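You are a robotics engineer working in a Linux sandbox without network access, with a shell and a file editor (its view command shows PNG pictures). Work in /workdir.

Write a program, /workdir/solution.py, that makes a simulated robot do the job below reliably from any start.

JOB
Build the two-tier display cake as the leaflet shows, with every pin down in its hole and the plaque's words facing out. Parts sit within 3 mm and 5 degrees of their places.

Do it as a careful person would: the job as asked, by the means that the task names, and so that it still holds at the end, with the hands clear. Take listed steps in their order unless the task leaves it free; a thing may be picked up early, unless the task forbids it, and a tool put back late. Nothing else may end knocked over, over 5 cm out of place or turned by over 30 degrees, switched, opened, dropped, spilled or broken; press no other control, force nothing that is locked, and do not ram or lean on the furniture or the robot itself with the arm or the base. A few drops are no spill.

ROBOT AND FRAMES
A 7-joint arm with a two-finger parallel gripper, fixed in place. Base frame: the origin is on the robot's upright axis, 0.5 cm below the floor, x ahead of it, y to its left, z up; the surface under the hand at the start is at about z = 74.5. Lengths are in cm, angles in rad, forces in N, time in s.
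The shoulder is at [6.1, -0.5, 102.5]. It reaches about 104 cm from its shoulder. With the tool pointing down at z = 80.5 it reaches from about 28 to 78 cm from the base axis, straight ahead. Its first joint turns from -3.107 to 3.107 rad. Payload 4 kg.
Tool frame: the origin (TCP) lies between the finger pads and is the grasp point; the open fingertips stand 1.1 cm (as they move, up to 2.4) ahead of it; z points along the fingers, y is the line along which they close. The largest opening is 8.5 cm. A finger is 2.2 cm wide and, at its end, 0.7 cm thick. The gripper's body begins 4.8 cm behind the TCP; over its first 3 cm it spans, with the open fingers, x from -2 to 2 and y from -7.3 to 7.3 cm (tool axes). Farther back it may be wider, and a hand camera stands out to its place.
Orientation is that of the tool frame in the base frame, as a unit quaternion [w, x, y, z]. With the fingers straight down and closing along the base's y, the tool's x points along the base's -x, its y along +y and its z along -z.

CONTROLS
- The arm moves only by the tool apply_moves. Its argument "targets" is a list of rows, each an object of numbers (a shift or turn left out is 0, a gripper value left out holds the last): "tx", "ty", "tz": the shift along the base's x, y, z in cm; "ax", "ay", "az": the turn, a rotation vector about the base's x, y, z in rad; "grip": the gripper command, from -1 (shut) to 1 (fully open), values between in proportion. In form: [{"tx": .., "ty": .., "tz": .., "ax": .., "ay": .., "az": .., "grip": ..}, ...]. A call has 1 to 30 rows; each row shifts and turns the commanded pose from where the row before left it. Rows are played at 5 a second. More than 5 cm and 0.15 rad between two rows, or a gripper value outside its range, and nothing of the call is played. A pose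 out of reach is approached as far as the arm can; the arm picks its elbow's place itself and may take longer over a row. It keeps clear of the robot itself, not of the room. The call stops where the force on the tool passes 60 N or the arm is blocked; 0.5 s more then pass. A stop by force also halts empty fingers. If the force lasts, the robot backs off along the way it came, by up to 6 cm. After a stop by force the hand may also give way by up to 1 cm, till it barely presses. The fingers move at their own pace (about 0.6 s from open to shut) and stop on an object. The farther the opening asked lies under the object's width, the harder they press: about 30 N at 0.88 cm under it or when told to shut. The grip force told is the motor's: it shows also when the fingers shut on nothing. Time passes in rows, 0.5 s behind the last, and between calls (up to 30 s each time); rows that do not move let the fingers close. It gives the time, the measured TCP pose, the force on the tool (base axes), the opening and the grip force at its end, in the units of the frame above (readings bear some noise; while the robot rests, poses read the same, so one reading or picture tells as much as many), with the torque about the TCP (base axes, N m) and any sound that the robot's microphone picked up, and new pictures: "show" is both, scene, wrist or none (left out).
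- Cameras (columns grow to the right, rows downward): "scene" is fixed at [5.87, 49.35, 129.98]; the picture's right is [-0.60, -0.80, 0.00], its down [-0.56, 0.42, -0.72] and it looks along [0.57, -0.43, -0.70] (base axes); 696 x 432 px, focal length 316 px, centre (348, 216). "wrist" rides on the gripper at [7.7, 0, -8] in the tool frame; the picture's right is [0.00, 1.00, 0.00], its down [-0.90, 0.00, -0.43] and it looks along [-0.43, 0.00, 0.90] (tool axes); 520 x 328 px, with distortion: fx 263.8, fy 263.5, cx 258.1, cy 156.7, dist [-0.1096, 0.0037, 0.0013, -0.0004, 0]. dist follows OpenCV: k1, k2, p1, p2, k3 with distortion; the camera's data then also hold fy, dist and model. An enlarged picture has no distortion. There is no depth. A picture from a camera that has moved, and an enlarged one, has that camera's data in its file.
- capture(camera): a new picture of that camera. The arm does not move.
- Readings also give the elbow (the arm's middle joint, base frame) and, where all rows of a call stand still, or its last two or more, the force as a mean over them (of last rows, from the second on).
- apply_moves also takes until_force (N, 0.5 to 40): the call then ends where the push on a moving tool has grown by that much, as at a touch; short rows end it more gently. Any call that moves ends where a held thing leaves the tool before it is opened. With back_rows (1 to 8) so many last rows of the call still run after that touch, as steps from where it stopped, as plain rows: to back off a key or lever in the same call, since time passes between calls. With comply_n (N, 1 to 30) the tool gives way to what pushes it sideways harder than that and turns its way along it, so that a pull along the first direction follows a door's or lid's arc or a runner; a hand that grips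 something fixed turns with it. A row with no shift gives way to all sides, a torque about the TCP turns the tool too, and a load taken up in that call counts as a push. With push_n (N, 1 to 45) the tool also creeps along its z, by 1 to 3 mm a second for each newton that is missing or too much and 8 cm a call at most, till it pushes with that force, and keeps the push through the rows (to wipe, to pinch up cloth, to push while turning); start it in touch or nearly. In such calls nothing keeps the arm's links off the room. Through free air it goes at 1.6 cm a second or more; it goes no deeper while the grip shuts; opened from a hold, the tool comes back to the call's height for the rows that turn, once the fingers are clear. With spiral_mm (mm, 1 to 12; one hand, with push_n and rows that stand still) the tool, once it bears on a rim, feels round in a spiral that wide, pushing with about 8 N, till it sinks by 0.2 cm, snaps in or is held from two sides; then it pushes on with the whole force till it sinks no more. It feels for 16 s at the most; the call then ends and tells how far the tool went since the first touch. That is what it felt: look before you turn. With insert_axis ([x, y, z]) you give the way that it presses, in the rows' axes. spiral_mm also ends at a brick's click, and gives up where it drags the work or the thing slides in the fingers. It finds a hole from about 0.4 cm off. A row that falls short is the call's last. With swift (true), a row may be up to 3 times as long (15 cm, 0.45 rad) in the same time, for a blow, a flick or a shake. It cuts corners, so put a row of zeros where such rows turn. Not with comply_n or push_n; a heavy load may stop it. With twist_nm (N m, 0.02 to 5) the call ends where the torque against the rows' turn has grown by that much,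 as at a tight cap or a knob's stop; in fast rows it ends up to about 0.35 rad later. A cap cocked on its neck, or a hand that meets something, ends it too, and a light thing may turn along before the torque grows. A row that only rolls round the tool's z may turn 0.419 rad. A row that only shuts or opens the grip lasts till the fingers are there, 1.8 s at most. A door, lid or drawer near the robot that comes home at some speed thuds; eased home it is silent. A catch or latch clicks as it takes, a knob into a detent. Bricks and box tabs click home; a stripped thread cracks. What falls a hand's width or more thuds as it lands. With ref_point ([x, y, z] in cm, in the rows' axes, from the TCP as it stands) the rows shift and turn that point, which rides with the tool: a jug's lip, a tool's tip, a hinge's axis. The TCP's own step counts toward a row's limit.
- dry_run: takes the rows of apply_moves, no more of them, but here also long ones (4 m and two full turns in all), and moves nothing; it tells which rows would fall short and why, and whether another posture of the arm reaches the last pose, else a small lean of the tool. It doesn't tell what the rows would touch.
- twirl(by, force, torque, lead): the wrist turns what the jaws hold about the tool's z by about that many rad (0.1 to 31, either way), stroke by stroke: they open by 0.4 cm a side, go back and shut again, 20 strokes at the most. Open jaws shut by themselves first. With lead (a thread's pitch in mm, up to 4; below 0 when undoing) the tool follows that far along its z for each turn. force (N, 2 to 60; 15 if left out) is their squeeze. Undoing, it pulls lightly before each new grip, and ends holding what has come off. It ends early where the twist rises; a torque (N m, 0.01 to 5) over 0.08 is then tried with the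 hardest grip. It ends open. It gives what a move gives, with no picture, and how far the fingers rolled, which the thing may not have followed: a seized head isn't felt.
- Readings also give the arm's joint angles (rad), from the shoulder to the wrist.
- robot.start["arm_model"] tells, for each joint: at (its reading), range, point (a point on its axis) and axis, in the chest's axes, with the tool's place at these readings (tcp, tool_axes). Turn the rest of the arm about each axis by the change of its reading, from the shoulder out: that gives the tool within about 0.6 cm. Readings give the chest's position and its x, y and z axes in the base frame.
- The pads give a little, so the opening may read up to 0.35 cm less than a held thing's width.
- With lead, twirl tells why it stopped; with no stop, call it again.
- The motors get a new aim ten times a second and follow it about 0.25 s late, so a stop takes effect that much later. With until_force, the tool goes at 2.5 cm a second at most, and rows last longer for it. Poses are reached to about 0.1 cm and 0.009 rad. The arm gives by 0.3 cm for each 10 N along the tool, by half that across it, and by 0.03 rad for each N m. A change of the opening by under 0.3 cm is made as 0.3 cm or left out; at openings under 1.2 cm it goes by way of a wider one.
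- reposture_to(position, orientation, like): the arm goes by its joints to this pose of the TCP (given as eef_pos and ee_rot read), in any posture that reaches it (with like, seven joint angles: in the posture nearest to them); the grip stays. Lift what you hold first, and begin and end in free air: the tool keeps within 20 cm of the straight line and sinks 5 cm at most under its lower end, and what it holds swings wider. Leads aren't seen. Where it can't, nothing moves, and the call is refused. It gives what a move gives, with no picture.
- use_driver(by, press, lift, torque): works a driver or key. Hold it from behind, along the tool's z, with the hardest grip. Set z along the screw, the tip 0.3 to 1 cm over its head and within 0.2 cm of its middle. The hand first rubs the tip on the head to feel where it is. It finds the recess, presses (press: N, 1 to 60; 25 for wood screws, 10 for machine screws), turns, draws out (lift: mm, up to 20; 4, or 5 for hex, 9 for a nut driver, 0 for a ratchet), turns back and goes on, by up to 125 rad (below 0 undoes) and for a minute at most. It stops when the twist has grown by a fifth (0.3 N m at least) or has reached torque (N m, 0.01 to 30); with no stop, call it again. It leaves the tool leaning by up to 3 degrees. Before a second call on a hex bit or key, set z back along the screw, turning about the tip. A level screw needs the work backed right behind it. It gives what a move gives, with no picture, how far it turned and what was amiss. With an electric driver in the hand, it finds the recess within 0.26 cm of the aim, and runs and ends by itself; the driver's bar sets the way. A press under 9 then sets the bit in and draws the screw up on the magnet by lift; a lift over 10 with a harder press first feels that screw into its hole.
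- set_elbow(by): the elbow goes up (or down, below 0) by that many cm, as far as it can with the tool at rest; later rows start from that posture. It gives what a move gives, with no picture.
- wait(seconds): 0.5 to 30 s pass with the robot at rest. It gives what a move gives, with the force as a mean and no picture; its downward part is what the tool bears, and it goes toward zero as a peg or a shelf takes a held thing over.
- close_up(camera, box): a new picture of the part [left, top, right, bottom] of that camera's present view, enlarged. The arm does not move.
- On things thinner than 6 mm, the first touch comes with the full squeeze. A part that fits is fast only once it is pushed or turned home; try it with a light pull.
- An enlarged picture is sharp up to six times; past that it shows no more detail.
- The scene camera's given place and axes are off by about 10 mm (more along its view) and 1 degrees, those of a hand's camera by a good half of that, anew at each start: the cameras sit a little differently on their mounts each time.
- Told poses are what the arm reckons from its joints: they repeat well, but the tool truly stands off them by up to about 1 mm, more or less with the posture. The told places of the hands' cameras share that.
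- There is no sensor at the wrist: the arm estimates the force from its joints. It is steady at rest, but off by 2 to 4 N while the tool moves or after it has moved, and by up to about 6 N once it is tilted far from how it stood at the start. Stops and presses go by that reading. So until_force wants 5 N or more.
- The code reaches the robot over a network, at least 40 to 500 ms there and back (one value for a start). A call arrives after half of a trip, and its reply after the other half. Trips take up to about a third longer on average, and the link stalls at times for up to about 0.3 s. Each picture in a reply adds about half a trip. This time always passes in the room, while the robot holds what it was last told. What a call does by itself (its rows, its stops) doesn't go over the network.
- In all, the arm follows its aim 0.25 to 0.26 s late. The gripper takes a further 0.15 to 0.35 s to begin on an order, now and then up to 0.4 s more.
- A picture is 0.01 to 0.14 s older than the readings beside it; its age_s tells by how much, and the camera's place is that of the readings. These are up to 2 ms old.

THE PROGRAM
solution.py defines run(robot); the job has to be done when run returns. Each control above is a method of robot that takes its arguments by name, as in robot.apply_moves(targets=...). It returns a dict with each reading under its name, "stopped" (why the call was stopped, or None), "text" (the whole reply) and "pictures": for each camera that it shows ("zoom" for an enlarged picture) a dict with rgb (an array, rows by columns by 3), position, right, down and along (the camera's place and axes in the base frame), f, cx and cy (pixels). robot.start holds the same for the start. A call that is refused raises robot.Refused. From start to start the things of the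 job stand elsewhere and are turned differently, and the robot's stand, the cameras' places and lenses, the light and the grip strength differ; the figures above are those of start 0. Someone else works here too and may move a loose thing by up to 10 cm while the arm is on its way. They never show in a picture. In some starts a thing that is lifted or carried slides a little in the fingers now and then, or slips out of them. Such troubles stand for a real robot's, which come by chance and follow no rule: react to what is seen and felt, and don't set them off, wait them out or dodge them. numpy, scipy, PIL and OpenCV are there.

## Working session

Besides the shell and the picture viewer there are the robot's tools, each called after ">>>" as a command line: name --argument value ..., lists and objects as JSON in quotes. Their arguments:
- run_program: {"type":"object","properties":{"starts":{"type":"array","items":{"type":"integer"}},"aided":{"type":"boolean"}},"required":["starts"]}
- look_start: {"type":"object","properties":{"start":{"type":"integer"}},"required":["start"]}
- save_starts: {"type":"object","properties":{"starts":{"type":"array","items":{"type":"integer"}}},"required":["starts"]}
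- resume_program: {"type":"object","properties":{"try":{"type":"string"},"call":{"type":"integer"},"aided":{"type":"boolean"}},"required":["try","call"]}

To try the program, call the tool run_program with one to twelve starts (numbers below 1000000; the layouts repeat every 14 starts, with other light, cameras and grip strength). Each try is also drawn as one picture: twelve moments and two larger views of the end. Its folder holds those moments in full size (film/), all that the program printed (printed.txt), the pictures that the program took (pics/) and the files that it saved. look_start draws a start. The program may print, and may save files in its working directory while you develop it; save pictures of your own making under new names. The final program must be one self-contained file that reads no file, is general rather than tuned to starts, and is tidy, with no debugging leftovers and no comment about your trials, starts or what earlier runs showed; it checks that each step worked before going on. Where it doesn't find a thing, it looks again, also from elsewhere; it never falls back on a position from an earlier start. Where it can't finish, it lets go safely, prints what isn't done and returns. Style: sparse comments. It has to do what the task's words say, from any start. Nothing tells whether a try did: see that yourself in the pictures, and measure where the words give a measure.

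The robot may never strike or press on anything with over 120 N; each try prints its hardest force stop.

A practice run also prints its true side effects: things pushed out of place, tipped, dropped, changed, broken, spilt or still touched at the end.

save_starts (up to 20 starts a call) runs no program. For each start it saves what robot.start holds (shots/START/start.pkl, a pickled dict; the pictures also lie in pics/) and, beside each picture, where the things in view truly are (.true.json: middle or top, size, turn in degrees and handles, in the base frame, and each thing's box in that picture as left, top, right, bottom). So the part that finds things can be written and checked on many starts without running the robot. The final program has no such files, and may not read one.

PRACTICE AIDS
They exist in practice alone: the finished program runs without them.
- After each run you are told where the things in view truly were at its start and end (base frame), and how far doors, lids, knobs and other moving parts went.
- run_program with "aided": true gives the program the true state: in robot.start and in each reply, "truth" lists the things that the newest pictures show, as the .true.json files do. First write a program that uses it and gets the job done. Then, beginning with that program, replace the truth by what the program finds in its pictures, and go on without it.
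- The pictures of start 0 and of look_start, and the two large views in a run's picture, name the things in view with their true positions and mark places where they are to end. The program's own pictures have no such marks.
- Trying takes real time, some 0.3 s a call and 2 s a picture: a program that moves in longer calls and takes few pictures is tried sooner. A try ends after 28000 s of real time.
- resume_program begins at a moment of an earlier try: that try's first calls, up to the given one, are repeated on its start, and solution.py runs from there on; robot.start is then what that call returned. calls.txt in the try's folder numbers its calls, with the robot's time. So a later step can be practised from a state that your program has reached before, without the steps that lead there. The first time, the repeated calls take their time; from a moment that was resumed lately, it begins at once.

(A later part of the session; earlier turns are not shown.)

```bash
cd /workdir && cat dev/src/76_scene.py dev/src/20_arm.py; cat dev/x_dev.py dev/ed.py
```

```text
# ---------------------------------------------------------------- what is known of the table

@dataclass(eq=False)
class Part:
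    """A loose part; until it is measured, only the place of its middle is known."""
    kind: Kind
    pose: Pose
    measured: bool = False

    @property
    def centre(self):
        return self.kind.centre(self.pose)


@dataclass(eq=False)
class Seat:
    """A part's place, in the large cake's frame."""
    kind: Kind
    place: np.ndarray
    filled: bool = False


def leaflet_steps():
    places = {PLAQUE: [SLOT], STRAWBERRY: FRUIT_HOLES[0::3], GREEN_BALL: FRUIT_HOLES[1::3],
              ORANGE_BALL: FRUIT_HOLES[2::3], PILLAR: PILLAR_HOLES, SMALL_CAKE: [UPPER_TIER],
              CANDLE: UPPER_TIER + CANDLE_HOLES}
    return [Seat(kind, place) for kind in places for place in places[kind]]


class Scene:
    """The large cake with its seats, the loose parts, and what else stands on the table."""

    def __init__(self, cake, leaflet):
        self.cake, self.leaflet, self.table = cake, leaflet, cake.p[2] - CAKE_HEIGHT
        self.chart = Chart(cake.p, 72)
        self.seats, self.loose, self.false_finds, self.plaque_stand = leaflet_steps(), [], [], None
        self.racks = self.furniture = np.zeros(self.chart.points.shape[:2], np.float32)
        self.bare, self.known_top = self.racks > 0, [cake.p]
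        if leaflet is not None:
            self.known_top += list(leaflet.carry(outer([-0.5, 0.5], LEAFLET_WIDTH * LEFT)))

    def pose_of(self, seat):
        return self.cake @ Pose(seat.place)

    def ground(self, point):
        from_cake = flat_distance(point, self.cake.p)
        return self.table + (CAKE_HEIGHT if from_cake < 9 else BOARD_HEIGHT if from_cake < 12 else self.chart.read(self.racks, point))

    def stands(self, part):
        return part.kind in (PILLAR, CANDLE, SMALL_CAKE) and part.centre[2] > self.ground(part.centre) + 2

    def seat_under(self, kind, pose):
        """The seat whose hole holds the pin of a part at this pose, or None."""
        for seat in self.seats:
            off = self.pose_of(seat).inverse() @ pose
            if seat.kind is kind and norm(off.p[:2]) < 0.4 and abs(off.p[2]) < 0.85 and off.z[2] > 0.95 \
                    and (kind is not PLAQUE or off.x[0] > 0.99):
                return seat
        return None

    def is_home(self, seat, pose):
        off = seat.kind.centre(pose) - seat.kind.centre(self.pose_of(seat))
        return norm(off[:2]) < 0.28 and -0.45 < off[2] < 0.22 and angle_between(pose.z, UP) < rad(4.5)

    def landmarks(self):
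        """The seats on the uppermost top."""
        upper = any(seat.filled for seat in self.seats if seat.kind is SMALL_CAKE)
        return [seat for seat in self.seats if (seat.kind is CANDLE) == upper and seat.kind.symmetry > 3]

    def track_cake(self, views):
        """Refines the cake's pose by its holes and the parts in them; false if they are not where expected."""
        self.cake = Pose(at_height(self.cake.p, self.table + CAKE_HEIGHT), self.cake.R)
        marks, expected = [], 0
        for view in views:
            seats = [seat for seat in self.landmarks() if view.sees(self.pose_of(seat).p[None])[0]]
            expected += len(seats)
            marks += seen_holes(view, np.array([self.pose_of(seat).p for seat in seats if not seat.filled]), 0.9)
            for seat in filter(lambda seat: seat.filled, seats):
                due, foot = self.pose_of(seat), Pose(min(seat.kind.middle, 1.25) * UP)
                if pose := refit(seat.kind, due, [view], [0.3, 0.3, 0.03, 0.02, 0.02, 0.01], sunk=True):
                    marks.append((view, (due @ foot).p, view.project((pose @ foot).p)))
        if len(marks) < 2:
            return False
        move, misses = fit_marks(marks, self.cake.p, np.array([1, 1, 0.08, 1e-5, 1e-5, 0.015]))
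        trace("track", len(marks), expected, (move @ self.cake).p - self.cake.p, np.sort(misses)[-4:])
        if (misses < 0.2).sum() < max(2, 0.45 * expected):
            return False
        self.cake = move @ self.cake
        return True

    def match_cake(self, views, top):
        """Takes the pose near a rough middle in which most of the cake's holes and fruit show."""
        turns = self.cake.R @ rot_z(rad(np.arange(-58, 59, 2)))
        guesses, score = Pose.gather([Pose(square(top, 1.8, 0.2)[:, None], turns)]), 0
        for view in views:
            holes = view.holes(top)
            for seat in self.seats:
                places = (guesses @ Pose(seat.place)).p
                if seat.filled and seat.kind.round:
                    rim = places[:, None] + seat.kind.middle * UP + 1.1 * heading(circle(8))
                    score += view.sample(view.layer(seat.kind.body.colour), view.project(rim)).mean(1)
                elif not seat.filled and seat in self.landmarks() and len(holes):
                    score += ramp(flat_distance(places[:, None], view.on_level(holes, places[0, 2])).min(1), 0.8, 0)
        self.cake = guesses[np.argmax(score)]

    def take_stock(self, views):
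        """Lists the furniture and the missing parts anew from a survey."""
        finder = Finder(views, self.chart, self.cake.p, self.leaflet)
        searches = {PLAQUE: (finder.standing_plaques, finder.lying_plaques),
                    STRAWBERRY: (lambda: finder.fruit("red"),),
                    GREEN_BALL: (lambda: finder.fruit("green"),),
                    ORANGE_BALL: (lambda: finder.fruit("bright orange"), lambda: finder.fruit("orange")),
                    PILLAR: (finder.standing_pillars, finder.lying_pillars),
                    SMALL_CAKE: (finder.small_cakes,),
                    CANDLE: (finder.standing_candles, finder.lying_candles)}
        self.loose = sorted((part for kind in searches for part in self.choose(kind, searches[kind])),
                            key=lambda part: (not self.stands(part), norm(part.centre[:2])))
        self.known_top += [part.centre for part in self.loose if part.kind is not PILLAR]
        self.bare, self.racks = finder.bare > 0.6, RACK_HEIGHT * finder.racks
        self.furniture = np.maximum(self.racks, 9.0 * (self.chart.ring_mean(finder.on_table, 0, 8) < 0.01))
        if self.leaflet is not None:
            behind, aside, _ = self.leaflet.inverse().carry(self.chart.points).transpose(2, 0, 1)
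            slope = np.minimum((behind + 0.2) * np.tan(LEAFLET_SLOPE), LEAFLET_HEIGHT)
            self.furniture = np.maximum(self.furniture, slope * (abs(aside) < LEAFLET_WIDTH / 2 + 0.6) * (behind < 22))

    def choose(self, kind, searches):
        """The likeliest finds of a kind, as many as there are empty seats for it."""
        def trust(find):
            rank, score, point = find
            misses = sum(other is kind and flat_distance(point, place) < 2.5 for other, place in self.false_finds)
            return score - 0.7 * (rank + misses) - 0.5 * ramp(flat_distance(point, self.cake.p), 48, 68)

        seats = [seat for seat in self.seats if seat.kind is kind]
        taken = [self.pose_of(seat).p for seat in seats if seat.filled]
        finds = [(rank, *find) for rank, search in enumerate(searches) if len(taken) < len(seats) for find in search()]
        for _, _, point in sorted(finds, key=trust, reverse=True):
            if len(taken) < len(seats) and all(flat_distance(point, other) > 1.6 for other in taken):
                taken.append(point)
                yield Part(kind, kind.about(point, np.eye(3)))

    def heights(self, without=None):
        chart, heights = self.chart, (self.table + self.furniture).astype(np.float32)

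        def stamp(points):
            corners = cv2.convexHull(np.rint(16 * (points - chart.corner)[:, 1::-1] / chart.STEP).astype(np.int32))
            covered = cv2.fillConvexPoly(np.zeros(heights.shape, np.uint8), corners, 1, shift=4) > 0
            heights[covered] = np.maximum(heights[covered], points[:, 2].max())

        for radius, z in ((12.0, BOARD_HEIGHT), (9.5, 1.5), (9.0, CAKE_HEIGHT)):
            stamp(at_height(self.cake.p + radius * heading(circle(60)), self.table + z))
        stamp(self.cake.carry(SLOT + box_points([-0.8, 0.8, -3, 3, -1, 0])))
        for part in self.loose + [Part(seat.kind, self.pose_of(seat), True) for seat in self.seats if seat.filled]:
            if part is without:
                continue
            if part.measured or self.stands(part):
                for piece in part.kind.pieces:
                    stamp(part.pose.carry(piece.points))
            else:
                stamp(part.centre + 1.6 * UP + part.kind.reach * heading(circle(24)))
        return heights

    def relief(self, without=None, spare=1.0):
        return Relief(self.chart, self.heights(without), spare)

    def open_spots(self, without, shoulder):
        """The roomiest places on the table that the arm reaches well."""
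        chart, heights = self.chart, self.heights(without) - self.table

        def distance_in(area):
            return chart.STEP * cv2.distanceTransform(area.astype(np.uint8), cv2.DIST_L2, 5)

        hull = cv2.convexHull(((np.array(self.known_top) - chart.corner)[:, 1::-1] / chart.STEP).astype(np.int32))
        top = cv2.fillConvexPoly(np.zeros(heights.shape, np.uint8), hull, 1)
        beyond = distance_in(top == 0)
        free = distance_in((heights < 0.2) & (chart.ring_mean(self.bare.astype(np.float32), 0, 1.5) > 0.3))
        score = (np.minimum(free, 10) + 0.4 * np.minimum(distance_in(heights < 4), 20) - 0.25 * beyond
                 - 0.5 * np.maximum(abs(flat_distance(chart.points, shoulder) - 56) - 11, 0))
        safe = (free > 3.6) & (beyond < 14) & ((free > 8) | (distance_in(top) > 1))
        return [at_height(point, self.table) for _, point in chart.peaks(score * safe, 0, 8, 8)]


# ---------------------------------------------------------------- arm

TOOL_DOWN = np.diag([1.0, -1.0, -1.0])
FULL_OPENING = 8.5


class Kinematics:
    """Predicts what the arm can reach and how its joints follow a path."""

    def __init__(self, start):
        model = start["arm_model"]
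        origin, axes = np.array(start["chest position"]), np.array(start["chest axes"])
        self.zero = np.array(model["at"])
        self.limits = np.array(model["range"])
        self.points = origin + np.array(model["point"]) @ axes
        self.axes = unit(np.array(model["axis"]) @ axes)
        self.tcp = origin + np.array(model["tcp"]) @ axes
        self.tool = (np.array(model["tool_axes"]) @ axes).T
        self.shoulder = at_height(self.points[0], self.points[1, 2])
        self.upper = norm(self.points[3] - self.points[1])
        self.fore = norm(self.points[5] - self.points[3])
        self.hand = norm(self.tcp - self.points[5])

    def forward(self, joints):
        turn, shift, points, axes = np.eye(3), np.zeros(3), [], []
        for point, axis, step in zip(self.points, self.axes, rot(self.axes * (joints - self.zero)[:, None])):
            points.append(turn @ point + shift)
            axes.append(turn @ axis)
            shift = shift + turn @ (point - step @ point)
            turn = turn @ step
        return Pose(turn @ self.tcp + shift, turn @ self.tool), np.array(points), np.array(axes)

    def follow(self, joints, path):
        """Joint angles at the end of a path, or None if a joint runs out or the elbow sinks."""
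        for aim in path:
            for _ in range(3):
                tool, points, axes = self.forward(joints)
                J = np.vstack([np.cross(axes, tool.p - points).T / 100, axes.T])
                error = np.r_[(aim.p - tool.p) / 100, rotvec(aim.R @ tool.R.T)]
                joints = joints + J.T @ np.linalg.solve(J @ J.T + 1e-5 * np.eye(6), error)
            slack = np.minimum(joints - self.limits[:, 0], self.limits[:, 1] - joints).min()
            if slack < 0.02 or norm(error) > 0.004 or joints[5] < 0.1 or points[3, 2] < self.shoulder[2] - 8:
                return None
        return joints

    def posture(self, pose):
        """The elbow-up arm at poses: shoulder to wrist, shoulder to elbow, and the wrist's three angles."""
        span = pose.p - self.hand * pose.z - self.shoulder
        length = norm(span, axis=-1, keepdims=True)
        along = span / length
        cos = np.clip((self.upper ** 2 + length ** 2 - self.fore ** 2) / (2 * self.upper * length), -1, 1)
        elbow = self.upper * (along * cos + unit(UP - along * along[..., 2:]) * np.sqrt(1 - cos ** 2))
        hinge = unit(np.cross(span - elbow, pose.z))
        outward = np.cross(pose.z, hinge)
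        return (span, elbow, angle_between(hinge, np.cross(UP, along)), angle_between(span - elbow, pose.z),
                np.arctan2(dot(pose.y, outward), dot(pose.x, outward)))

    def slack(self, pose):
        """How far poses lie inside the working range; below 0 they are outside."""
        span, elbow, forearm_roll, bend, hand_roll = self.posture(pose)
        length = norm(span, axis=-1)
        return np.min([(self.upper + self.fore - 1.0 - length) / 15, (length - 27) / 15,
                       (dot(elbow, heading(bearing(span))) - 4) / 15, bend - 0.3, self.limits[5, 1] - 0.1 - bend,
                       2.3 - forearm_roll, 0.6 * (2.9 - abs(hand_roll)), 2.2 - abs(bearing(span))], axis=0)

    def drawn_in(self, pose, margin=0.7):
        """Poses, moved toward the robot if they lie beyond its reach."""
        span = self.posture(pose)[0]
        most = np.sqrt(np.maximum((self.upper + self.fore - margin) ** 2 - span[..., 2:] ** 2, 1))
        level = at_height(span, 0)
        return pose.shifted(-unit(level) * np.maximum(norm(level, axis=-1, keepdims=True) - most, 0))

    def split(self, pose):
        """A pose as azimuth, radius, height, lean (two values) and twist about the tool."""
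        azimuth = bearing(pose.p - self.shoulder)
        local = rot_z(-azimuth) @ pose.R
        lean = swing(-UP, local[:, 2])
        roll = self.posture(pose)[4]
        twist = roll + wrap(bearing((rot(-lean) @ local)[:, 0]) - roll)
        return np.array([azimuth, flat_distance(pose.p, self.shoulder), pose.p[2], lean[0], lean[1], twist])

    def join(self, values):
        azimuth, radius, z, lean_x, lean_y, twist = np.asarray(values, float).T
        return Pose(at_height(self.shoulder + radius[..., None] * heading(azimuth), z),
                    rot_z(azimuth) @ rot(np.stack([lean_x, lean_y, 0 * z], -1)) @ rot_z(twist) @ TOOL_DOWN)

    def arc(self, a, b, fineness=1):
        """Poses from one split pose to another, one for each row."""
        change = np.abs(b - a)
        length = norm([change[0] * max(a[1], b[1]), change[1], change[2]])
        count = int(fineness * max(length / 4.0, (change[0] + norm(change[3:5]) + change[5]) / 0.14)) + 1
        return self.join(np.linspace(a, b, count + 1)[1:])

    def tidy_joints(self, pose):
        """Joint angles for a pose with the elbow up and no joint wound up."""
        joints = np.array([0, 0.5, 0, 1.4, 0, 1.2, 0])
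        goal = self.split(pose)
        joints[0] = wrap(goal[0] - self.split(self.forward(joints)[0])[0]) / self.axes[0, 2]
        reached = self.follow(joints, self.arc(self.split(self.forward(joints)[0]), goal))
        return joints if reached is None else reached


def line(start, end, step=3.0):
    """Poses on the straight way between two poses, one for each row."""
    shift, turn = end.p - start.p, rotvec(end.R @ start.R.T)
    count = int(max(norm(shift) / step, norm(turn) / 0.145)) + 1
    share = np.arange(1, count + 1)[:, None] / count
    return Pose(start.p + share * shift, rot(share * turn) @ start.R)


class Arm:
    """Plays poses on the robot and keeps its latest readings; load outlines what it holds, in the tool frame."""

    def __init__(self, robot):
        self.robot, self.load, self.slipped = robot, NOTHING, False
        self.note(robot.start)

    def note(self, reply):
        self.pose = Pose(reply["eef_pos"], Rotation.from_quat(np.roll(reply["ee_rot"], -1)).as_matrix())
        self.joints = np.array(reply["joint angles"], float)
        self.opening = reply["gripper_width"]
        self.stopped = reply.get("stopped")
        self.slipped |= "left the tool" in (self.stopped or "")

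    def play(self, path, **options):
        """Moves through the poses; false if the robot stopped on the way."""
        path = list(path)
        for first in range(0, len(path), 28):
            poses = list(line(self.pose, path[first], 4.8)) + path[first + 1:first + 28]
            rows = [dict(zip(("tx", "ty", "tz", "ax", "ay", "az"), np.r_[b.p - a.p, rotvec(b.R @ a.R.T)].tolist()))
                    for a, b in zip([self.pose] + poses, poses)]
            try:
                self.note(self.robot.apply_moves(targets=rows[:30], **options))
            except self.robot.Refused as refusal:
                raise Setback(f"a move was refused ({refusal})") from refusal
            if self.stopped or norm(self.pose.p - poses[-1].p) > 1.0:
                return False
        return True

    def slide(self, goal, step=2.0, **options):
        return self.play(line(self.pose, goal, step), **options)

    def set_opening(self, width):
        grip = float(np.clip(2 * width / FULL_OPENING - 1, -1, 1))
        self.note(self.robot.apply_moves(targets=[{"grip": grip}] * 3))
        self.slipped = False

    def reposture(self, pose, joints):
        orientation = np.roll(Rotation.from_matrix(pose.R).as_quat(), 1)
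        self.note(self.robot.reposture_to(position=pose.p.tolist(), orientation=orientation.tolist(),
                                          like=joints.tolist()))

    def raise_elbow(self):
        with suppress(self.robot.Refused):
            self.note(self.robot.set_elbow(by=20))




import pickle, time, sys, traceback
MAXSB=3; SB=[]
class Abort(BaseException): pass
LOG=[]; SPY=[None]; STATE=[]; SV=[None]; CONS=sys.stdout
np.set_printoptions(precision=2,suppress=True,linewidth=200)
class Spy:
    def __init__(s,robot):
        s.r=robot; s.start=robot.start; s.Refused=robot.Refused; s.n=0; s.opening=robot.start['gripper_width']; s.truth=robot.start.get('truth'); s.t=0; s.last=robot.start
        for k,p in robot.start['pictures'].items(): s.keep('start_'+k,p)
    def keep(s,tag,p):
        q=dict(p); q['rgb']=cv2.imencode('.png',p['rgb'])[1]; LOG.append((tag,q,s.n,None,s.opening,s.truth))
    def __getattr__(s,name):
        def f(**k):
            try: r=getattr(s.r,name)(**k)
            except s.Refused as e: trace('REFUSED',name,str(e)[:150]); raise
            s.n+=1; s.opening=r.get('gripper_width',s.opening); s.t=r.get('t',s.t)
            if 'ft_force' in r: s.last=r
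            if name in('reposture_to','set_elbow'): trace(name,np.array(r['joint angles']))
            if r.get('stopped') and (k.get('until_force',0)!=6 or 'left' in r['stopped']): trace('STOP',r['stopped'][:150],r.get('eef_pos'),'F')
            for l in r.get('text','').split('\n'):
                if 'sound' in l.lower() or 'heard' in l.lower(): trace('SOUND',l[:150])
            for p in (r.get('pictures') or {}).values():
                s.truth=r.get('truth'); s.keep('/'.join(x.name for x in traceback.extract_stack()[-4:-1]),p); p['index']=len(LOG)-1
            return r
        return f
TNAME={'strawberry':'wax strawberry','pillar':'cake pillar','candle':'birthday candle','small cake':'small display cake','plaque':'plaque'}
TMID={'strawberry':.95,'pillar':1.9,'candle':2.15,'small cake':3.7,'plaque':.95}
def xtilt(p): return round(float(np.degrees(angle_between(p.z,UP))),1)
def xfmt(a):
    if isinstance(a,str) and a=='F': return 'F'+str(np.array(SPY[0].last['ft_force']).round(1))
    if isinstance(a,Part):
        s=f'{a.kind.name} {a.centre} tilt {xtilt(a.pose)}'; c=a.pose.p+a.pose.z*TMID.get(a.kind.name,.7)
        T=[t for t in (SPY[0].truth or []) if TNAME.get(a.kind.name,a.kind.name) in t['name'] and 'centre' in t]
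        if T:
            t=min(T,key=lambda t:norm(t['centre']-c)); s+=f" <true {np.array(t['centre'])-c} tilt {t.get('tilt')}>"
        return s
    if isinstance(a,Plan):
        if a.cost==np.inf: return 'NONE'
        g=a.grasp.tool
        return f"cost {a.cost:.2f} lean {180-xtilt(a.tool):.0f} gamma {np.degrees(np.arctan2(-g.x[2],-g.z[2])):.0f} skew {np.degrees(np.arcsin(g.y[2])):.0f} gc {a.grasp.cost:.2f} room {a.room} "+(f'seat {a.seat.place}' if a.seat else f'HOP {a.rest.p} tilt {xtilt(a.rest)}')
    if isinstance(a,Surveyor):
        SV[0]=a; return f'{a.scene.cake.p} {np.degrees(bearing(a.scene.cake.x)):.1f} '+'; '.join(f'{p.kind.name[:5]}{p.centre.round(1)}' for p in a.scene.loose)
    return str(a)
def trace(*a):
    s=f'[{SPY[0].n} p{len(LOG)-1} t{SPY[0].t:.0f}] '+' '.join(xfmt(x) for x in a); print(s,flush=True)
    if a[0] in('SETBACK','END'): print(s[:160],file=CONS)
    if a[0]=='SETBACK':
        SB.append(sum(s.filled for s in SV[0].scene.seats))
        if SB.count(SB[-1])>=MAXSB: raise Abort
    if SV[0] and a[0] in('scene','plan','SETBACK','in hand','track','measured','seated','END','stock'):
        sc=SV[0].scene; P=lambda p:p and (p.p,p.R); c=SV[0].camera
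        STATE.append(dict(tag=a[0],n=SPY[0].n,pic=len(LOG)-1,cake=P(sc.cake),table=sc.table,leaflet=P(sc.leaflet),filled=[s.filled for s in sc.seats],loose=[(p.kind.name,P(p.pose),p.measured) for p in sc.loose],
            part=[(x.kind.name,P(x.pose)) for x in a if isinstance(x,Part)],arm=(P(SV[0].arm.pose),SV[0].arm.joints,SV[0].arm.opening,SV[0].arm.load),
            maps=(sc.chart.corner,[cv2.imencode('.png',(m*8.).astype(np.uint8))[1] for m in(sc.racks,sc.furniture,sc.bare)],list(sc.known_top)) if a[0] in('scene','stock') else None))
        if a[0]=='scene': np.save('cal.npy',np.r_[c.mount.shift,rotvec(c.mount.turn),sc.cake.p,bearing(sc.cake.x),c.casts['wrist'],c.casts['zoom'],c.on_tool.p,rotvec(c.on_tool.R)])
xrun=run
def run(robot):
    sys.stdout=open('out.txt','w'); SPY[0]=robot=Spy(robot); t=time.time()
    try: xrun(robot)
    except Abort: pass
    except Exception: traceback.print_exc(file=sys.stdout); print(traceback.format_exc()[-300:],file=CONS)
    trace('END',SV[0] and sum(s.filled for s in SV[0].scene.seats),'real',round(time.time()-t),'cpu',round(time.process_time()))
    pickle.dump(LOG,open('log.pkl','wb')); pickle.dump((STATE,{k:v for k,v in robot.start.items() if k!='pictures'}),open('state.pkl','wb')); sys.stdout.flush()
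def sub(p,a,b,c=1):
    import glob
    p=glob.glob('/workdir/dev/src/'+p+'*')[0]; s=open(p).read(); assert a in s,(p,a); open(p,'w').write(s.replace(a,b) if c==0 else s.replace(a,b,c))
def cut(p,a,b,new):
    "replace from marker a up to (not including) marker b"
    import glob
    p=glob.glob('/workdir/dev/src/'+p+'*')[0]; s=open(p).read(); i=s.index(a); j=s.index(b,i+1) if b else len(s); open(p,'w').write(s[:i]+new+s[j:])
```

```bash
cd /workdir && cat dev/src/30_view.py dev/src/60_move.py dev/src/50_chart.py; cat dev/lib.py dev/seg.sh dev/t_mc.py
```

```text
# ---------------------------------------------------------------- pictures

# Hue in degrees (from, to), saturation (from, to) and brightness against the table's (from, to).
COLOURS = {
    "red": (-28, 16, 0.62, 2, 0.1, 9),
    "green": (60, 135, 0.24, 2, 0.15, 9),
    "orange": (15, 42, 0.45, 2, 0.25, 9),
    "gold": (34, 60, 0.42, 2, 0.6, 9),
    "blue": (190, 250, 0.4, 2, 0.1, 9),
    "pink": (-50, 28, 0.1, 0.42, 0.85, 9),
    "wood": (2, 42, 0.3, 2, 0.1, 1.05),
    "bright orange": (15, 42, 0.5, 2, 0.95, 9),
    "white": (-200, 200, -1, 0.38, 0.25, 9),
    "pale": (-200, 200, -1, 0.42, 0.15, 9),
    "any": (-200, 200, -1, 2, 0.1, 9),
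    "plain": (-200, 200, -1, 0.17, 0.25, 9),
    "bare": (-200, 200, -1, 0.14, 0.72, 9),
}


def finger_tip(opening):
    return 2.4 - 1.3 * (max(opening - 0.9, 0) / 7.6) ** 2.4


def hand_boxes(opening):
    """The hand as boxes (x, y and z ranges) in the tool frame: fingers, linkage, body."""
    half, tip = opening / 2, finger_tip(opening)
    fingers = [(-1.1, 1.1, half, half + 0.7, tip - 0.6, tip), (-1.1, 1.1, half, half + 1.35, tip - 4.2, tip - 0.6)]
    linkage = [(-1.4, 1.4, half, half + 3.1, tip - 6.0, tip - 4.1), (-1.8, 1.8, 0, half / 2 + 5.2, -9.0, -4.4)]
    body = [(-3.8, 3.8, -3.8, 3.8, -35, -10), (-5.3, -3, -1.7, 1.7, -12, -8.3),
            (5.5, 9.4, -2.1, 2.1, -11.5, -8.4), (3, 7.6, -4.5, 4.5, -16.6, -13.4)]
    mirror = np.array([1, 1, -1, -1, 1, 1])
    return np.r_[fingers, fingers * mirror], np.r_[linkage, linkage * mirror], np.array(body)


def box_points(box, spacing=99.0):
    """Points on the faces of a box."""
    ranges = np.reshape(box, (3, 2))
    points = np.stack(every(*[np.linspace(a, b, int(abs(b - a) / spacing) + 2) for a, b in ranges]), -1)
    return points[(points[..., None] == ranges).any((1, 2))]


class Mount:
    """How a camera truly sits against its told place, in its own axes."""

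    def __init__(self):
        self.set(np.zeros(6))

    def set(self, values):
        self.shift, self.turn = values[:3], rot(values[3:])


def grey_of(picture):
    """The colour in which a picture shows the grey table."""
    pixels = picture["rgb"][::3, ::3].reshape(-1, 3).astype(float)
    high, low = pixels.max(1), pixels.min(1)
    plain = (low > 0.72 * high) & (high > 0.75 * np.median(high)) & (high < 245)
    return np.median(pixels[plain] if plain.sum() > 100 else pixels, 0) + 1


class View:
    """A picture with its camera model; colours are scaled so that the table is about 1."""

    def __init__(self, picture, mount, cast=None, opening=FULL_OPENING, load=NOTHING):
        self.picture, self.mount, self.tool, self.opening, self.load = picture, mount, None, opening, load
        self.told = Pose(picture["position"], np.array([picture["right"], picture["down"], picture["along"]]).T)
        self.focal = np.array([picture["f"], picture.get("fy") or picture["f"]])
        self.middle = np.array([picture["cx"], picture["cy"]]) - 0.5
        self.dist = np.array(picture["dist"], float) if "dist" in picture else np.zeros(5)
        self.size = np.array(picture["rgb"].shape[1::-1])
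        grey = grey_of(picture)
        grey = grey if cast is None else cast * grey.mean() / cast.mean()
        self.rgb = cv2.GaussianBlur((picture["rgb"] / grey).astype(np.float32), (0, 0), 0.7)
        self.layers = {"light": self.rgb.mean(2)}

    @property
    def origin(self):
        return self.told.p + self.told.R @ self.mount.shift

    @property
    def axes(self):
        return self.told.R @ self.mount.turn

    def distort(self, xy):
        if not self.dist.any():
            return xy
        k1, k2, p1, p2, k3 = self.dist
        x, y = xy[..., 0], xy[..., 1]
        r2 = np.minimum(x * x + y * y, 2.6)
        scale = 1 + r2 * (k1 + r2 * (k2 + r2 * k3))
        return np.stack([x * scale + 2 * p1 * x * y + p2 * (r2 + 2 * x * x),
                         y * scale + 2 * p2 * x * y + p1 * (r2 + 2 * y * y)], -1)

    def project(self, points):
        local = (points - self.origin) @ self.axes
        return self.distort(np.clip(local[..., :2] / np.maximum(local[..., 2:], 1e-3), -5, 5)) * self.focal + self.middle

    def ray(self, pixels):
        xy = seen = (pixels - self.middle) / self.focal
        for _ in range(15):
            xy = xy + seen - self.distort(xy)
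        return unit(np.concatenate([xy, np.ones_like(xy[..., :1])], -1) @ self.axes.T)

    def on_level(self, pixels, z):
        ray = self.ray(pixels)
        return self.origin + ray * ((z - self.origin[2]) / np.minimum(ray[..., 2], -1e-3))[..., None]

    def scale(self, point):
        """Pixels to the cm at a point."""
        return self.focal[0] / max((point - self.origin) @ self.axes[:, 2], 4.0)

    def sample(self, image, pixels):
        """An image's values at pixels; 0 outside of it."""
        flat = pixels.reshape(-1, 2).astype(np.float32)
        where = np.pad(flat, ((0, 512 - len(flat) % 512), (0, 0))).reshape(-1, 512, 2)
        values = cv2.remap(image, where, None, cv2.INTER_LINEAR).reshape((-1,) + image.shape[2:])
        return values[:len(flat)].reshape(pixels.shape[:-1] + image.shape[2:])

    def layer(self, colour):
        """How well each pixel matches a named colour, from 0 to 1."""
        if colour not in self.layers:
            hue, saturation, value = cv2.split(cv2.cvtColor(self.rgb, cv2.COLOR_RGB2HSV))
            h0, h1, s0, s1, v0, v1 = COLOURS[colour]
            off = abs((hue - (h0 + h1) / 2 + 180) % 360 - 180) - (h1 - h0) / 2
            match = (ramp(off, 2, -2) * ramp(np.minimum(saturation - s0, s1 - saturation), -0.04, 0.04)
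                     * ramp(np.minimum(value - v0, v1 - value), -0.05, 0.05))
            self.layers[colour] = match.astype(np.float32)
        return self.layers[colour]

    def contrast(self, pixels, others):
        a, b = self.sample(self.rgb, pixels), self.sample(self.rgb, others)
        return np.tanh(7 * norm(a - b, axis=-1) / (norm(a + b, axis=-1) + 0.3))

    def blot(self, image, points):
        cv2.fillConvexPoly(image, cv2.convexHull(self.project(points).round().astype(np.int32)), 0)

    @cached_property
    def free(self):
        """1 where the hand does not hide the scene."""
        image = np.ones(self.rgb.shape[:2], np.float32)
        if self.tool is not None:
            fingers, linkage, _ = hand_boxes(self.opening - 0.2)
            for box in np.r_[fingers, linkage[::2]] + [-0.15, 0.15, 0, 0, 0, 0.15]:
                self.blot(image, self.tool.carry(box_points(box)))
        if len(self.load):
            self.blot(image, self.tool.carry(self.load))
        return image

    def sees(self, points):
        return self.sample(self.free, self.project(points)) > 0.99

    def holes(self, near):
        """Pixels of the small dark holes in bright surfaces at about the distance of a point."""
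        scale = self.scale(near)
        green = self.rgb[..., 1]
        width = min(int(3.2 * scale), 200) | 1
        ground = cv2.medianBlur(np.clip(green * 100, 1, 255).astype(np.uint8), width) / 100
        shade = green / ground
        weight = ramp(shade, 0.92, 0.78)
        count, labels, stats, _ = cv2.connectedComponentsWithStats((weight > 0.1).astype(np.uint8))
        found = []
        for label in range(1, count):
            x, y, w, h, area = stats[label]
            box = np.s_[y:y + h, x:x + w]
            whole = min(x, y, self.size[0] - x - w, self.size[1] - y - h) > 1 and self.free[box].all()
            if whole and 0.08 < area / scale ** 2 < 3 and area > 0.55 * w * h and shade[box].min() < 0.6 \
                    and ground[box].mean() > 0.62:
                moments = cv2.moments(weight[box] * (labels[box] == label))
                found.append([x + moments["m10"] / moments["m00"], y + moments["m01"] / moments["m00"]])
        return np.reshape(found, (-1, 2))


class Camera:
    """The camera on the hand."""

    def __init__(self, robot, arm):
        self.robot, self.arm, self.mount, self.casts = robot, arm, Mount(), {}
        self.first = View(robot.start["pictures"]["wrist"], self.mount)
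        self.on_tool = arm.pose.inverse() @ self.first.told

    def view(self, reply, name, load=NOTHING):
        view = View(reply["pictures"][name], self.mount, self.casts.get(name), self.arm.opening, load)
        tool = view.told @ self.on_tool.inverse()
        view.tool = self.arm.pose = Pose(tool.p, rot(rotvec(tool.R)))
        return view

    def wide(self):
        return self.view(self.robot.capture(camera="wrist"), "wrist", self.arm.load)

    def close(self, point, radius):
        """An enlarged picture of what lies within a radius of a point."""
        like = self.first
        point = (like.told @ (self.arm.pose @ self.on_tool).inverse() @ Pose(point)).p
        half = like.size * np.clip(radius * like.scale(point) / like.size[1], 0.08, 0.45)
        middle = np.clip(like.project(point), half + 1, like.size - half - 1)
        return self.view(self.robot.close_up(camera="wrist", box=np.r_[middle - half, middle + half].tolist()), "zoom")

    def learn_colours(self, views, point):
        self.casts = {"wrist": np.median([grey_of(view.picture) for view in views], 0),
                      "zoom": grey_of(self.close(point, 99).picture)}


# ---------------------------------------------------------------- moving and looking

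class Mover:
    """Takes the hand through free air."""

    def __init__(self, arm, camera, kinematics):
        self.arm, self.camera, self.kin = arm, camera, kinematics

    def route(self, goal, relief):
        """A low path to the goal within the working range and clear of all things, or None."""
        kin = self.kin
        ends = kin.split(self.arm.pose), kin.split(goal)
        least = min(kin.slack(self.arm.pose), kin.slack(goal), 0) - 0.04

        def free(a, b, margin):
            poses = kin.arc(a, b, 2)
            return kin.slack(poses).min() > least and relief.roomy(poses, self.arm.opening, self.arm.load, margin).all()

        def ways_up(end, height):
            for upright, inward in product((1, 0.6, 0), (0, 4, -5, 10, -12, 20)):
                via = np.r_[end[0], end[1] - inward, max(end[2], height), upright * end[3:5], end[5]]
                if free(via, via, 2.0) and (free(end, via, 0.3) or upright == 1 and inward == 0):
                    yield via

        if free(*ends, 2.0):
            return list(kin.arc(*ends))
        for height in min(ends[0][2], ends[1][2]) + np.arange(3, 45, 3):
            for first, second in product(*(islice(ways_up(end, height), 0, 12, 3) for end in ends)):
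                if free(first, second, 2.0):
                    return [*kin.arc(ends[0], first), *kin.arc(first, second), *kin.arc(second, ends[1])]
        return None

    def travel(self, goal, relief):
        arm, kin = self.arm, self.kin
        path = self.route(goal, relief)
        if path is None:
            raise Setback("there is no free way for the hand")
        if kin.follow(arm.joints, path) is None or (abs(arm.joints[2]) > 0.9 and not len(arm.load)):
            arm.raise_elbow()
        if kin.follow(arm.joints, path) is None:
            self.untwist(goal, relief)
            path = self.route(goal, relief)
        if not (path and arm.play(path)):
            raise Setback(f"the arm stopped on its way ({arm.stopped})")

    def untwist(self, goal, relief):
        """Goes by the joints, high above everything, to a tidy posture on the goal's side."""
        arm, kin = self.arm, self.kin
        here, there = (kin.join([azimuth, 54, kin.shoulder[2] + 7, 0, 0, twist])
                       for azimuth, *_, twist in (kin.split(arm.pose), kin.split(goal)))
        arm.play(self.route(here, relief) or line(arm.pose, here))
        for _ in range(3):
            if arm.pose.p[2] > kin.shoulder[2] - 2:
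                with suppress(arm.robot.Refused):
                    return arm.reposture(there, kin.tidy_joints(there))
            unwound = rot(-0.9 * arm.joints[6] * kin.forward(arm.joints)[2][6]) @ arm.pose.R
            arm.slide(Pose(at_height(arm.pose.p, there.p[2]), unwound))
            arm.raise_elbow()
            there = there.shifted(4 * UP)
        raise Setback("the arm finds no better posture")

    def viewpoint(self, point, relief, distance, wanted=None, unlike=()):
        """A tool pose that shows a point, from a wanted side or from another side than earlier views."""
        kin, on_tool = self.kin, self.camera.on_tool
        pans, row = ([-0.55, 0.55], -0.28) if len(self.arm.load) else ([-0.3, 0, 0.3], -0.08)
        lean, side, twist, pan = every(rad([0, 14, 28, 42]), circle(8), rad(np.arange(-150, 151, 25)), pans)
        turn = rot_z(bearing(point - kin.shoulder)) @ rot(lean[:, None] * heading(side)) @ rot_z(twist) @ TOOL_DOWN
        toward = -dot(turn, (unit(outer(pan, AHEAD) + [0, row, 1]) @ on_tool.R.T)[:, None])
        tools = Pose(point + distance * toward - turn @ on_tool.p, turn)
        slack = kin.slack(tools)
        cost = (0.4 * lean + 0.25 * norm(rotvec(turn @ self.arm.pose.R.T), axis=-1) + 0.3 * ramp(slack, 0.4, 0)
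                + 0.3 * abs(pan) + 2.0 * ~relief.in_sight(point, point + toward))
        if wanted is None:
            cost += 2 * np.maximum(angle_between(toward, UP) - rad(32), 0)
        else:
            cost += 4 * angle_between(toward, wanted)
        for view in unlike:
            cost += 5 * np.maximum(rad(42) - angle_between(toward, view.origin - point), 0)
        for extra in (0, 5, 10, 18):
            backed = tools.shifted(extra * toward)
            best = [k for k in np.argsort(cost + 99 * (kin.slack(backed) < 0.08))[:150] if cost[k] < cost.min() + 1 + extra / 3]
            good = (kin.slack(backed[best]) >= 0.08) & relief.roomy(backed[best], self.arm.opening, self.arm.load)
            if good.any():
                return backed[best[good.argmax()]]
        raise Setback("no place to look from")

    def look_at(self, point, relief, distance, radius=None, **options):
        """A wide view toward a point, or a close one of what lies within a radius of it."""
        self.travel(self.viewpoint(point, relief, distance, **options), relief)
        return self.camera.close(point, radius) if radius else self.camera.wide()


# ---------------------------------------------------------------- maps

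class Chart:
    """A square grid seen from above."""
    STEP = 0.25

    def __init__(self, middle, half):
        self.count = int(2 * half / self.STEP) + 1
        self.corner = at_height(middle - half, 0)
        self.points = self.point(np.indices((self.count, self.count)).transpose(1, 2, 0))

    def point(self, cells):
        return self.corner + self.STEP * (cells @ np.eye(2, 3))

    def read(self, image, points):
        cells = np.clip(np.rint((points - self.corner)[..., :2] / self.STEP).astype(int), 0, self.count - 1)
        return image[cells[..., 0], cells[..., 1]]

    def window(self, middle, radius):
        low, high = (np.maximum((middle - self.corner + r) / self.STEP, 0).astype(int) for r in (-radius, radius))
        return np.s_[low[0]:high[0] + 2, low[1]:high[1] + 2]

    def evidence(self, views, colour, z, cake=None):
        """A colour layer on the level z, as a mean over the views that see each cell."""
        points = at_height(self.points, z)
        total, seen = np.zeros((2, self.count, self.count), np.float32)
        for view in views:
            pixels = view.project(points)
            weight = view.sample(view.free, pixels)
            if cake is not None:
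                share = np.maximum(cake[2] - points[..., 2:], 0) / (view.origin[2] - points[..., 2:])
                weight *= (share[..., 0] == 0) | (flat_distance(points + share * (view.origin - points), cake) > 9.4)
            total += weight * view.sample(view.layer(colour), pixels)
            seen += weight
        return np.where(seen > 0.5, total / np.maximum(seen, 0.5), np.float32(colour == "light"))

    def ring(self, inner, outer_radius):
        reach = int(outer_radius / self.STEP)
        radius = self.STEP * np.hypot(*np.mgrid[-reach:reach + 1, -reach:reach + 1])
        return ((radius >= inner) & (radius <= outer_radius)).astype(np.uint8)

    def ring_mean(self, image, inner, outer_radius):
        ring = self.ring(inner, outer_radius)
        return cv2.filter2D(image, -1, ring / ring.sum())

    def peaks(self, score, least, apart, most):
        """The best places of a score, as (score, point)."""
        score, found = score.copy(), []
        while score.max() > least and len(found) < most:
            found.append((score.max(), self.points.reshape(-1, 3)[score.argmax()]))
            window = self.window(found[-1][1], apart)
            score[window] *= flat_distance(self.points[window], found[-1][1]) > apart
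        return found


@lru_cache(maxsize=None)
def hand_points(opening, coarse):
    spacings = (1.5, 3.0, 3.8) if coarse else (0.6, 1.5, 2.0)
    fingers, linkage, body = (np.vstack([box_points(box, spacing) for box in boxes])
                              for boxes, spacing in zip(hand_boxes(opening), spacings))
    wrist = (abs(body[:, :2]).max(1) == 3.8)
    body[wrist, :2] = 3.9 * unit(body[wrist, :2])
    return fingers, np.r_[linkage, body]


class Relief:
    """The height of everything in the way, widened by three margins; spare scales the two small ones."""

    def __init__(self, chart, heights, spare=1.0):
        self.chart, self.spare = chart, spare
        self.tight, self.near, self.far = (cv2.dilate(heights.astype(np.float32), chart.ring(0, margin))
                                           for margin in (0.25 * spare, 0.8 * spare, 2.5))

    def gap(self, heights, points):
        return (points[..., 2] - self.chart.read(heights, points)).min(-1)

    def crowding(self, tool, width, room):
        """0 where a closing hand has ample room, more where it is close to things, infinite where it hits them."""
        fingers, rest = hand_points(round(width + room, 1), False)
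        shut = hand_points(round(width, 1), False)[0]
        fingers, rest = tool.carry(np.r_[fingers, shut[shut[:, 2] == shut[:, 2].max()]]), tool.carry(rest)
        hits = (self.gap(self.tight, fingers) < 0.3 * self.spare - 0.2) | (self.gap(self.near, rest) < 0.6 * self.spare)
        close = ramp(self.gap(self.near, fingers), 0.25, -0.3) + ramp(self.gap(self.far, rest), 2.0, -1.0)
        return np.where(hits, np.inf, close)

    def roomy(self, tool, opening, load=NOTHING, margin=2.0):
        points = np.vstack(hand_points(round(opening, 1), True) + (load,))
        return self.gap(self.far if margin > 1 else self.near, tool.carry(points)) > margin

    def in_sight(self, point, eyes):
        line_of_sight = point + unit(eyes - point)[..., None, :] * np.arange(3.5, 20)[:, None]
        return self.gap(self.near, line_of_sight) > 0.5


import sys,glob,time,os; sys.path.insert(0,'/workdir/dev')
from show import load
from mont import mont
exec(compile(''.join(open(f).read() for f in sorted(glob.glob('/workdir/dev/src/*.py'))),'/workdir/dev/all.py','exec'))
open('/workdir/dev/all.py','w').write(''.join(open(f).read() for f in sorted(glob.glob('/workdir/dev/src/*.py'))))
np.set_printoptions(precision=2,suppress=True,linewidth=200)
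class Run:
    def __init__(s,name):
        s.dir=glob.glob(f'/workdir/runs/{name}')[0]; s.L=load(os.path.basename(s.dir)+'/'); s.M=Mount(); s.casts={}
        s.on_tool=Pose(np.array([7.75,0,-8.12]),rot([-.348,-.349,1.542]))
        if os.path.exists(s.dir+'/cal.npy'):
            x=np.load(s.dir+'/cal.npy'); s.M.set(x[:6]); s.cake=Pose(x[6:9],rot_z(x[9])); s.table=x[8]-7.8; s.casts={'wrist':x[10:13],'zoom':x[13:16]}; s.on_tool=Pose(x[16:19],rot(x[19:22]))
    def view(s,i):
        l=s.L[i]; v=View(l[1],s.M,s.casts.get('wrist' if 'dist' in l[1] else 'zoom'),opening=l[4]); v.tool=v.told@s.on_tool.inverse(); v.truth=l[5]; v.tag=l[0]; return v
def bgr(v): return np.ascontiguousarray(v.picture['rgb'][...,::-1])
def mark(im,px,c=(255,0,255),r=2):
    for p in np.reshape(px,(-1,2)): cv2.circle(im,(int(p[0]*16),int(p[1]*16)),int(r*16),c,-1 if r<3 else 1,cv2.LINE_AA,4)
    return im
def out(ims,cols,scale=1,name='a'): mont(ims,f'/workdir/dev/{name}.png',cols,scale)
if os.path.exists('/workdir/dev/a.png'): os.remove('/workdir/dev/a.png')
def overlay(kind,pose,v,reach=.1,crop=None):
    im=bgr(v)
    if pose is not None:
        P,N,num,E,w=find_edges(kind,pose,v,reach); mark(im,v.project(pose.carry(P)),(255,0,255),1.2); mark(im,E[w>.5],(0,255,255),.8)
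    if crop and pose is not None:
        c=v.project(kind.centre(pose)); k=crop/2/(kind.reach*1.15*v.scale(kind.centre(pose)))
        im=cv2.warpAffine(im,np.array([[k,0,crop/2-k*c[0]],[0,k,crop/2-k*c[1]]]),(crop,crop))
    elif crop: im=cv2.resize(im[:,96:424],(crop,crop))
    return im
def tilt(p): return round(float(np.degrees(np.arccos(np.clip(p.z[2],-1,1)))),1)
def learn(make,x0,cases,rounds=4,sig=.3):
    """cases: list of [pose, views]; fits shape parameters by tangent planes"""
    x=np.array(x0,float)
    for it in range(rounds):
        kind=make(x); obs=[]
        for ci,c in enumerate(cases):
            for v in c[1]:
                P,N,num,E,w=find_edges(kind,c[0],v,.22 if it<2 else .12); T=N@[[0,1],[-1,0]]
                n=unit(np.cross(v.ray(E-T),v.ray(E+T))); n*=np.sign(dot(n,v.ray(E+N)-v.ray(E)))[:,None]; obs.append((ci,v.origin,n,num,w))
        nx=len(x); nc=len(cases)
        def res(z):
            k=make(z[:nx]); o=[]; D=z[nx:nx+6*nc].reshape(-1,6); S=z[nx+6*nc:].reshape(-1,3)
            for (ci,O,n,num,w),s in zip(obs,S):
                p=Pose(cases[ci][0].p+D[ci,:3],rot(D[ci,3:])@cases[ci][0].R)
                for j,pc in enumerate(k.pieces): o.append(((p.carry(pc.points)-O+s)@n[num==j].T).max(0)*w[num==j])
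            return np.concatenate(o+[(z[:nx]-x0)*.03/sig,D.ravel()*.03,S.ravel()*1.5])
        r=least_squares(res,np.r_[x,np.zeros(6*nc+3*len(obs))],loss='cauchy',f_scale=.03,diff_step=None,max_nfev=15); x=r.x[:nx]; D=r.x[nx:nx+6*nc].reshape(-1,6)
        for c,d in zip(cases,D): c[0]=Pose(c[0].p+d[:3],rot(d[3:])@c[0].R)
    print(x.round(3).tolist(),np.median(abs(r.fun)).round(4),[(c[0].p,tilt(c[0])) for c in cases]); return make(x)
def trace(*a): pass
def fplan(a):
    if a.cost==np.inf: return 'NONE'
    g=a.grasp.tool
    return f"cost {a.cost:.2f} lean {180-tilt(a.tool):.0f} gamma {np.degrees(np.arctan2(-g.x[2],-g.z[2])):.0f} skew {np.degrees(np.arcsin(g.y[2])):.0f} gc {a.grasp.cost:.2f} room {a.room} "+(f'seat {a.seat.place}' if a.seat else f'HOP {a.rest.p} tilt {tilt(a.rest)}')
import pickle
KINDS={k.name:k for k in (PLAQUE,STRAWBERRY,GREEN_BALL,ORANGE_BALL,PILLAR,CANDLE,SMALL_CAKE)}
def states(r):
    if not hasattr(r,'S'): r.S,r.start=pickle.load(open(r.dir+'/state.pkl','rb')); r.kin=Kinematics(r.start)
    return r.S
def scene_at(r,n,tag=None):
    S=[s for s in states(r) if s['n']<=n]; s=[s for s in S if tag in(None,s['tag'])][-1]; m=[x['maps'] for x in S if x['maps']][-1]
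    sc=Scene(Pose(*S[0]['cake']),s['leaflet'] and Pose(*s['leaflet'])); sc.cake=Pose(*s['cake'])
    sc.racks,sc.furniture,b=[cv2.imdecode(x,0)/8. for x in m[1]]; sc.bare=b>0; sc.known_top=m[2]
    for seat,f in zip(sc.seats,s['filled']): seat.filled=f
    sc.loose=[Part(KINDS[k],Pose(*p),me) for k,p,me in s['loose']]; return sc,s
def layout(n):
    d=pickle.load(open('/workdir/dev/scenes.pkl','rb'))[n]; sc=Scene(Pose(*d['cake']),Pose(*d['leaflet']))
    sc.racks,sc.furniture,b=[cv2.imdecode(x,0)/8. for x in d['maps']]; sc.bare=b>0; sc.known_top=d['top']
    sc.loose=[Part(KINDS[k],Pose(*p),me) for k,p,me in d['loose']]; return sc
def KIN():
    return Kinematics(pickle.load(open('/workdir/runs/018_start36/state.pkl','rb'))[1])
#!/bin/bash
# seg.sh 017/28 from to [regex]
awk -v a=$2 -v b=$3 '{n=substr($1,2)+0; if(n>=a&&n<=b)print}' /workdir/runs/${1/\//_start}/out.txt | grep -E "${4:-.}" | sed -E 's/ melon ball//; s/ t[0-9]+\]/]/; s/\[ +/[/g; s/ +/ /g; s/ \]/]/g; s/(^|[[ -])0\./\1./g' | cut -c1-${W:-170}
from lib import *
kin=KIN(); rng=np.random.default_rng(int(sys.argv[3])); k=[v for n,v in KINDS.items() if n.startswith(sys.argv[1])][0]; res=[]
for it in range(int(sys.argv[2])):
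    n=rng.choice([28,29,31,32,33,34,35,36,37,38,39,40,41]); sc=layout(n); order=[s.kind for s in sc.seats]; upto=max(i for i,x in enumerate(order) if x is k)
    for s in sc.seats[:upto]: s.filled=True
    own=[p for p in sc.loose if p.kind is k]; sc.loose=[p for p in sc.loose if p.kind in order[upto+1:]]
    if k is PLAQUE: sc.plaque_stand=own[0].pose
    if k.round: r=rng.choice([11,13.3,13.3,14,15]); g=sc.cake.p+r*heading(rng.uniform(0,7))
    else: r=rng.uniform(2,8); g=own[rng.integers(len(own))].centre+r*heading(rng.uniform(0,7))
    if k is CANDLE: sc.loose+=own[:rng.integers(6)]
    tl=rng.choice([t for t in k.rests if t]); p=Part(k,k.resting(at_height(g,sc.ground(g)),rng.uniform(0,7),tl),True)
    pts=p.pose.carry(np.vstack([k.points,outer(np.linspace(0,k.points[:,2].max(),12),UP)]))
    if (pts[:,2]-sc.chart.read(sc.heights(),pts)).min()<-.05: continue
    sc.loose.append(p)
    for sp in (1,.6):
        pl=Planner(kin,sc,p,sp).plan([sc.seats[upto]])
        if pl.cost<np.inf: break
    res.append((pl.cost,sp,pl.seat is not None))
    if pl.cost>10 or sp<1: print(n,round(r,1),tl,'R',flat_distance(g,kin.shoulder).round(),'leaflet',(sc.leaflet.inverse()@Pose(g)).p[:2].round(),sp,fplan(pl)[:60])
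res=np.array(res); print(len(res),'none',np.isinf(res[:,0]).sum(),'tight',(res[:,1]<1).sum(),'direct',res[:,2].sum())
```

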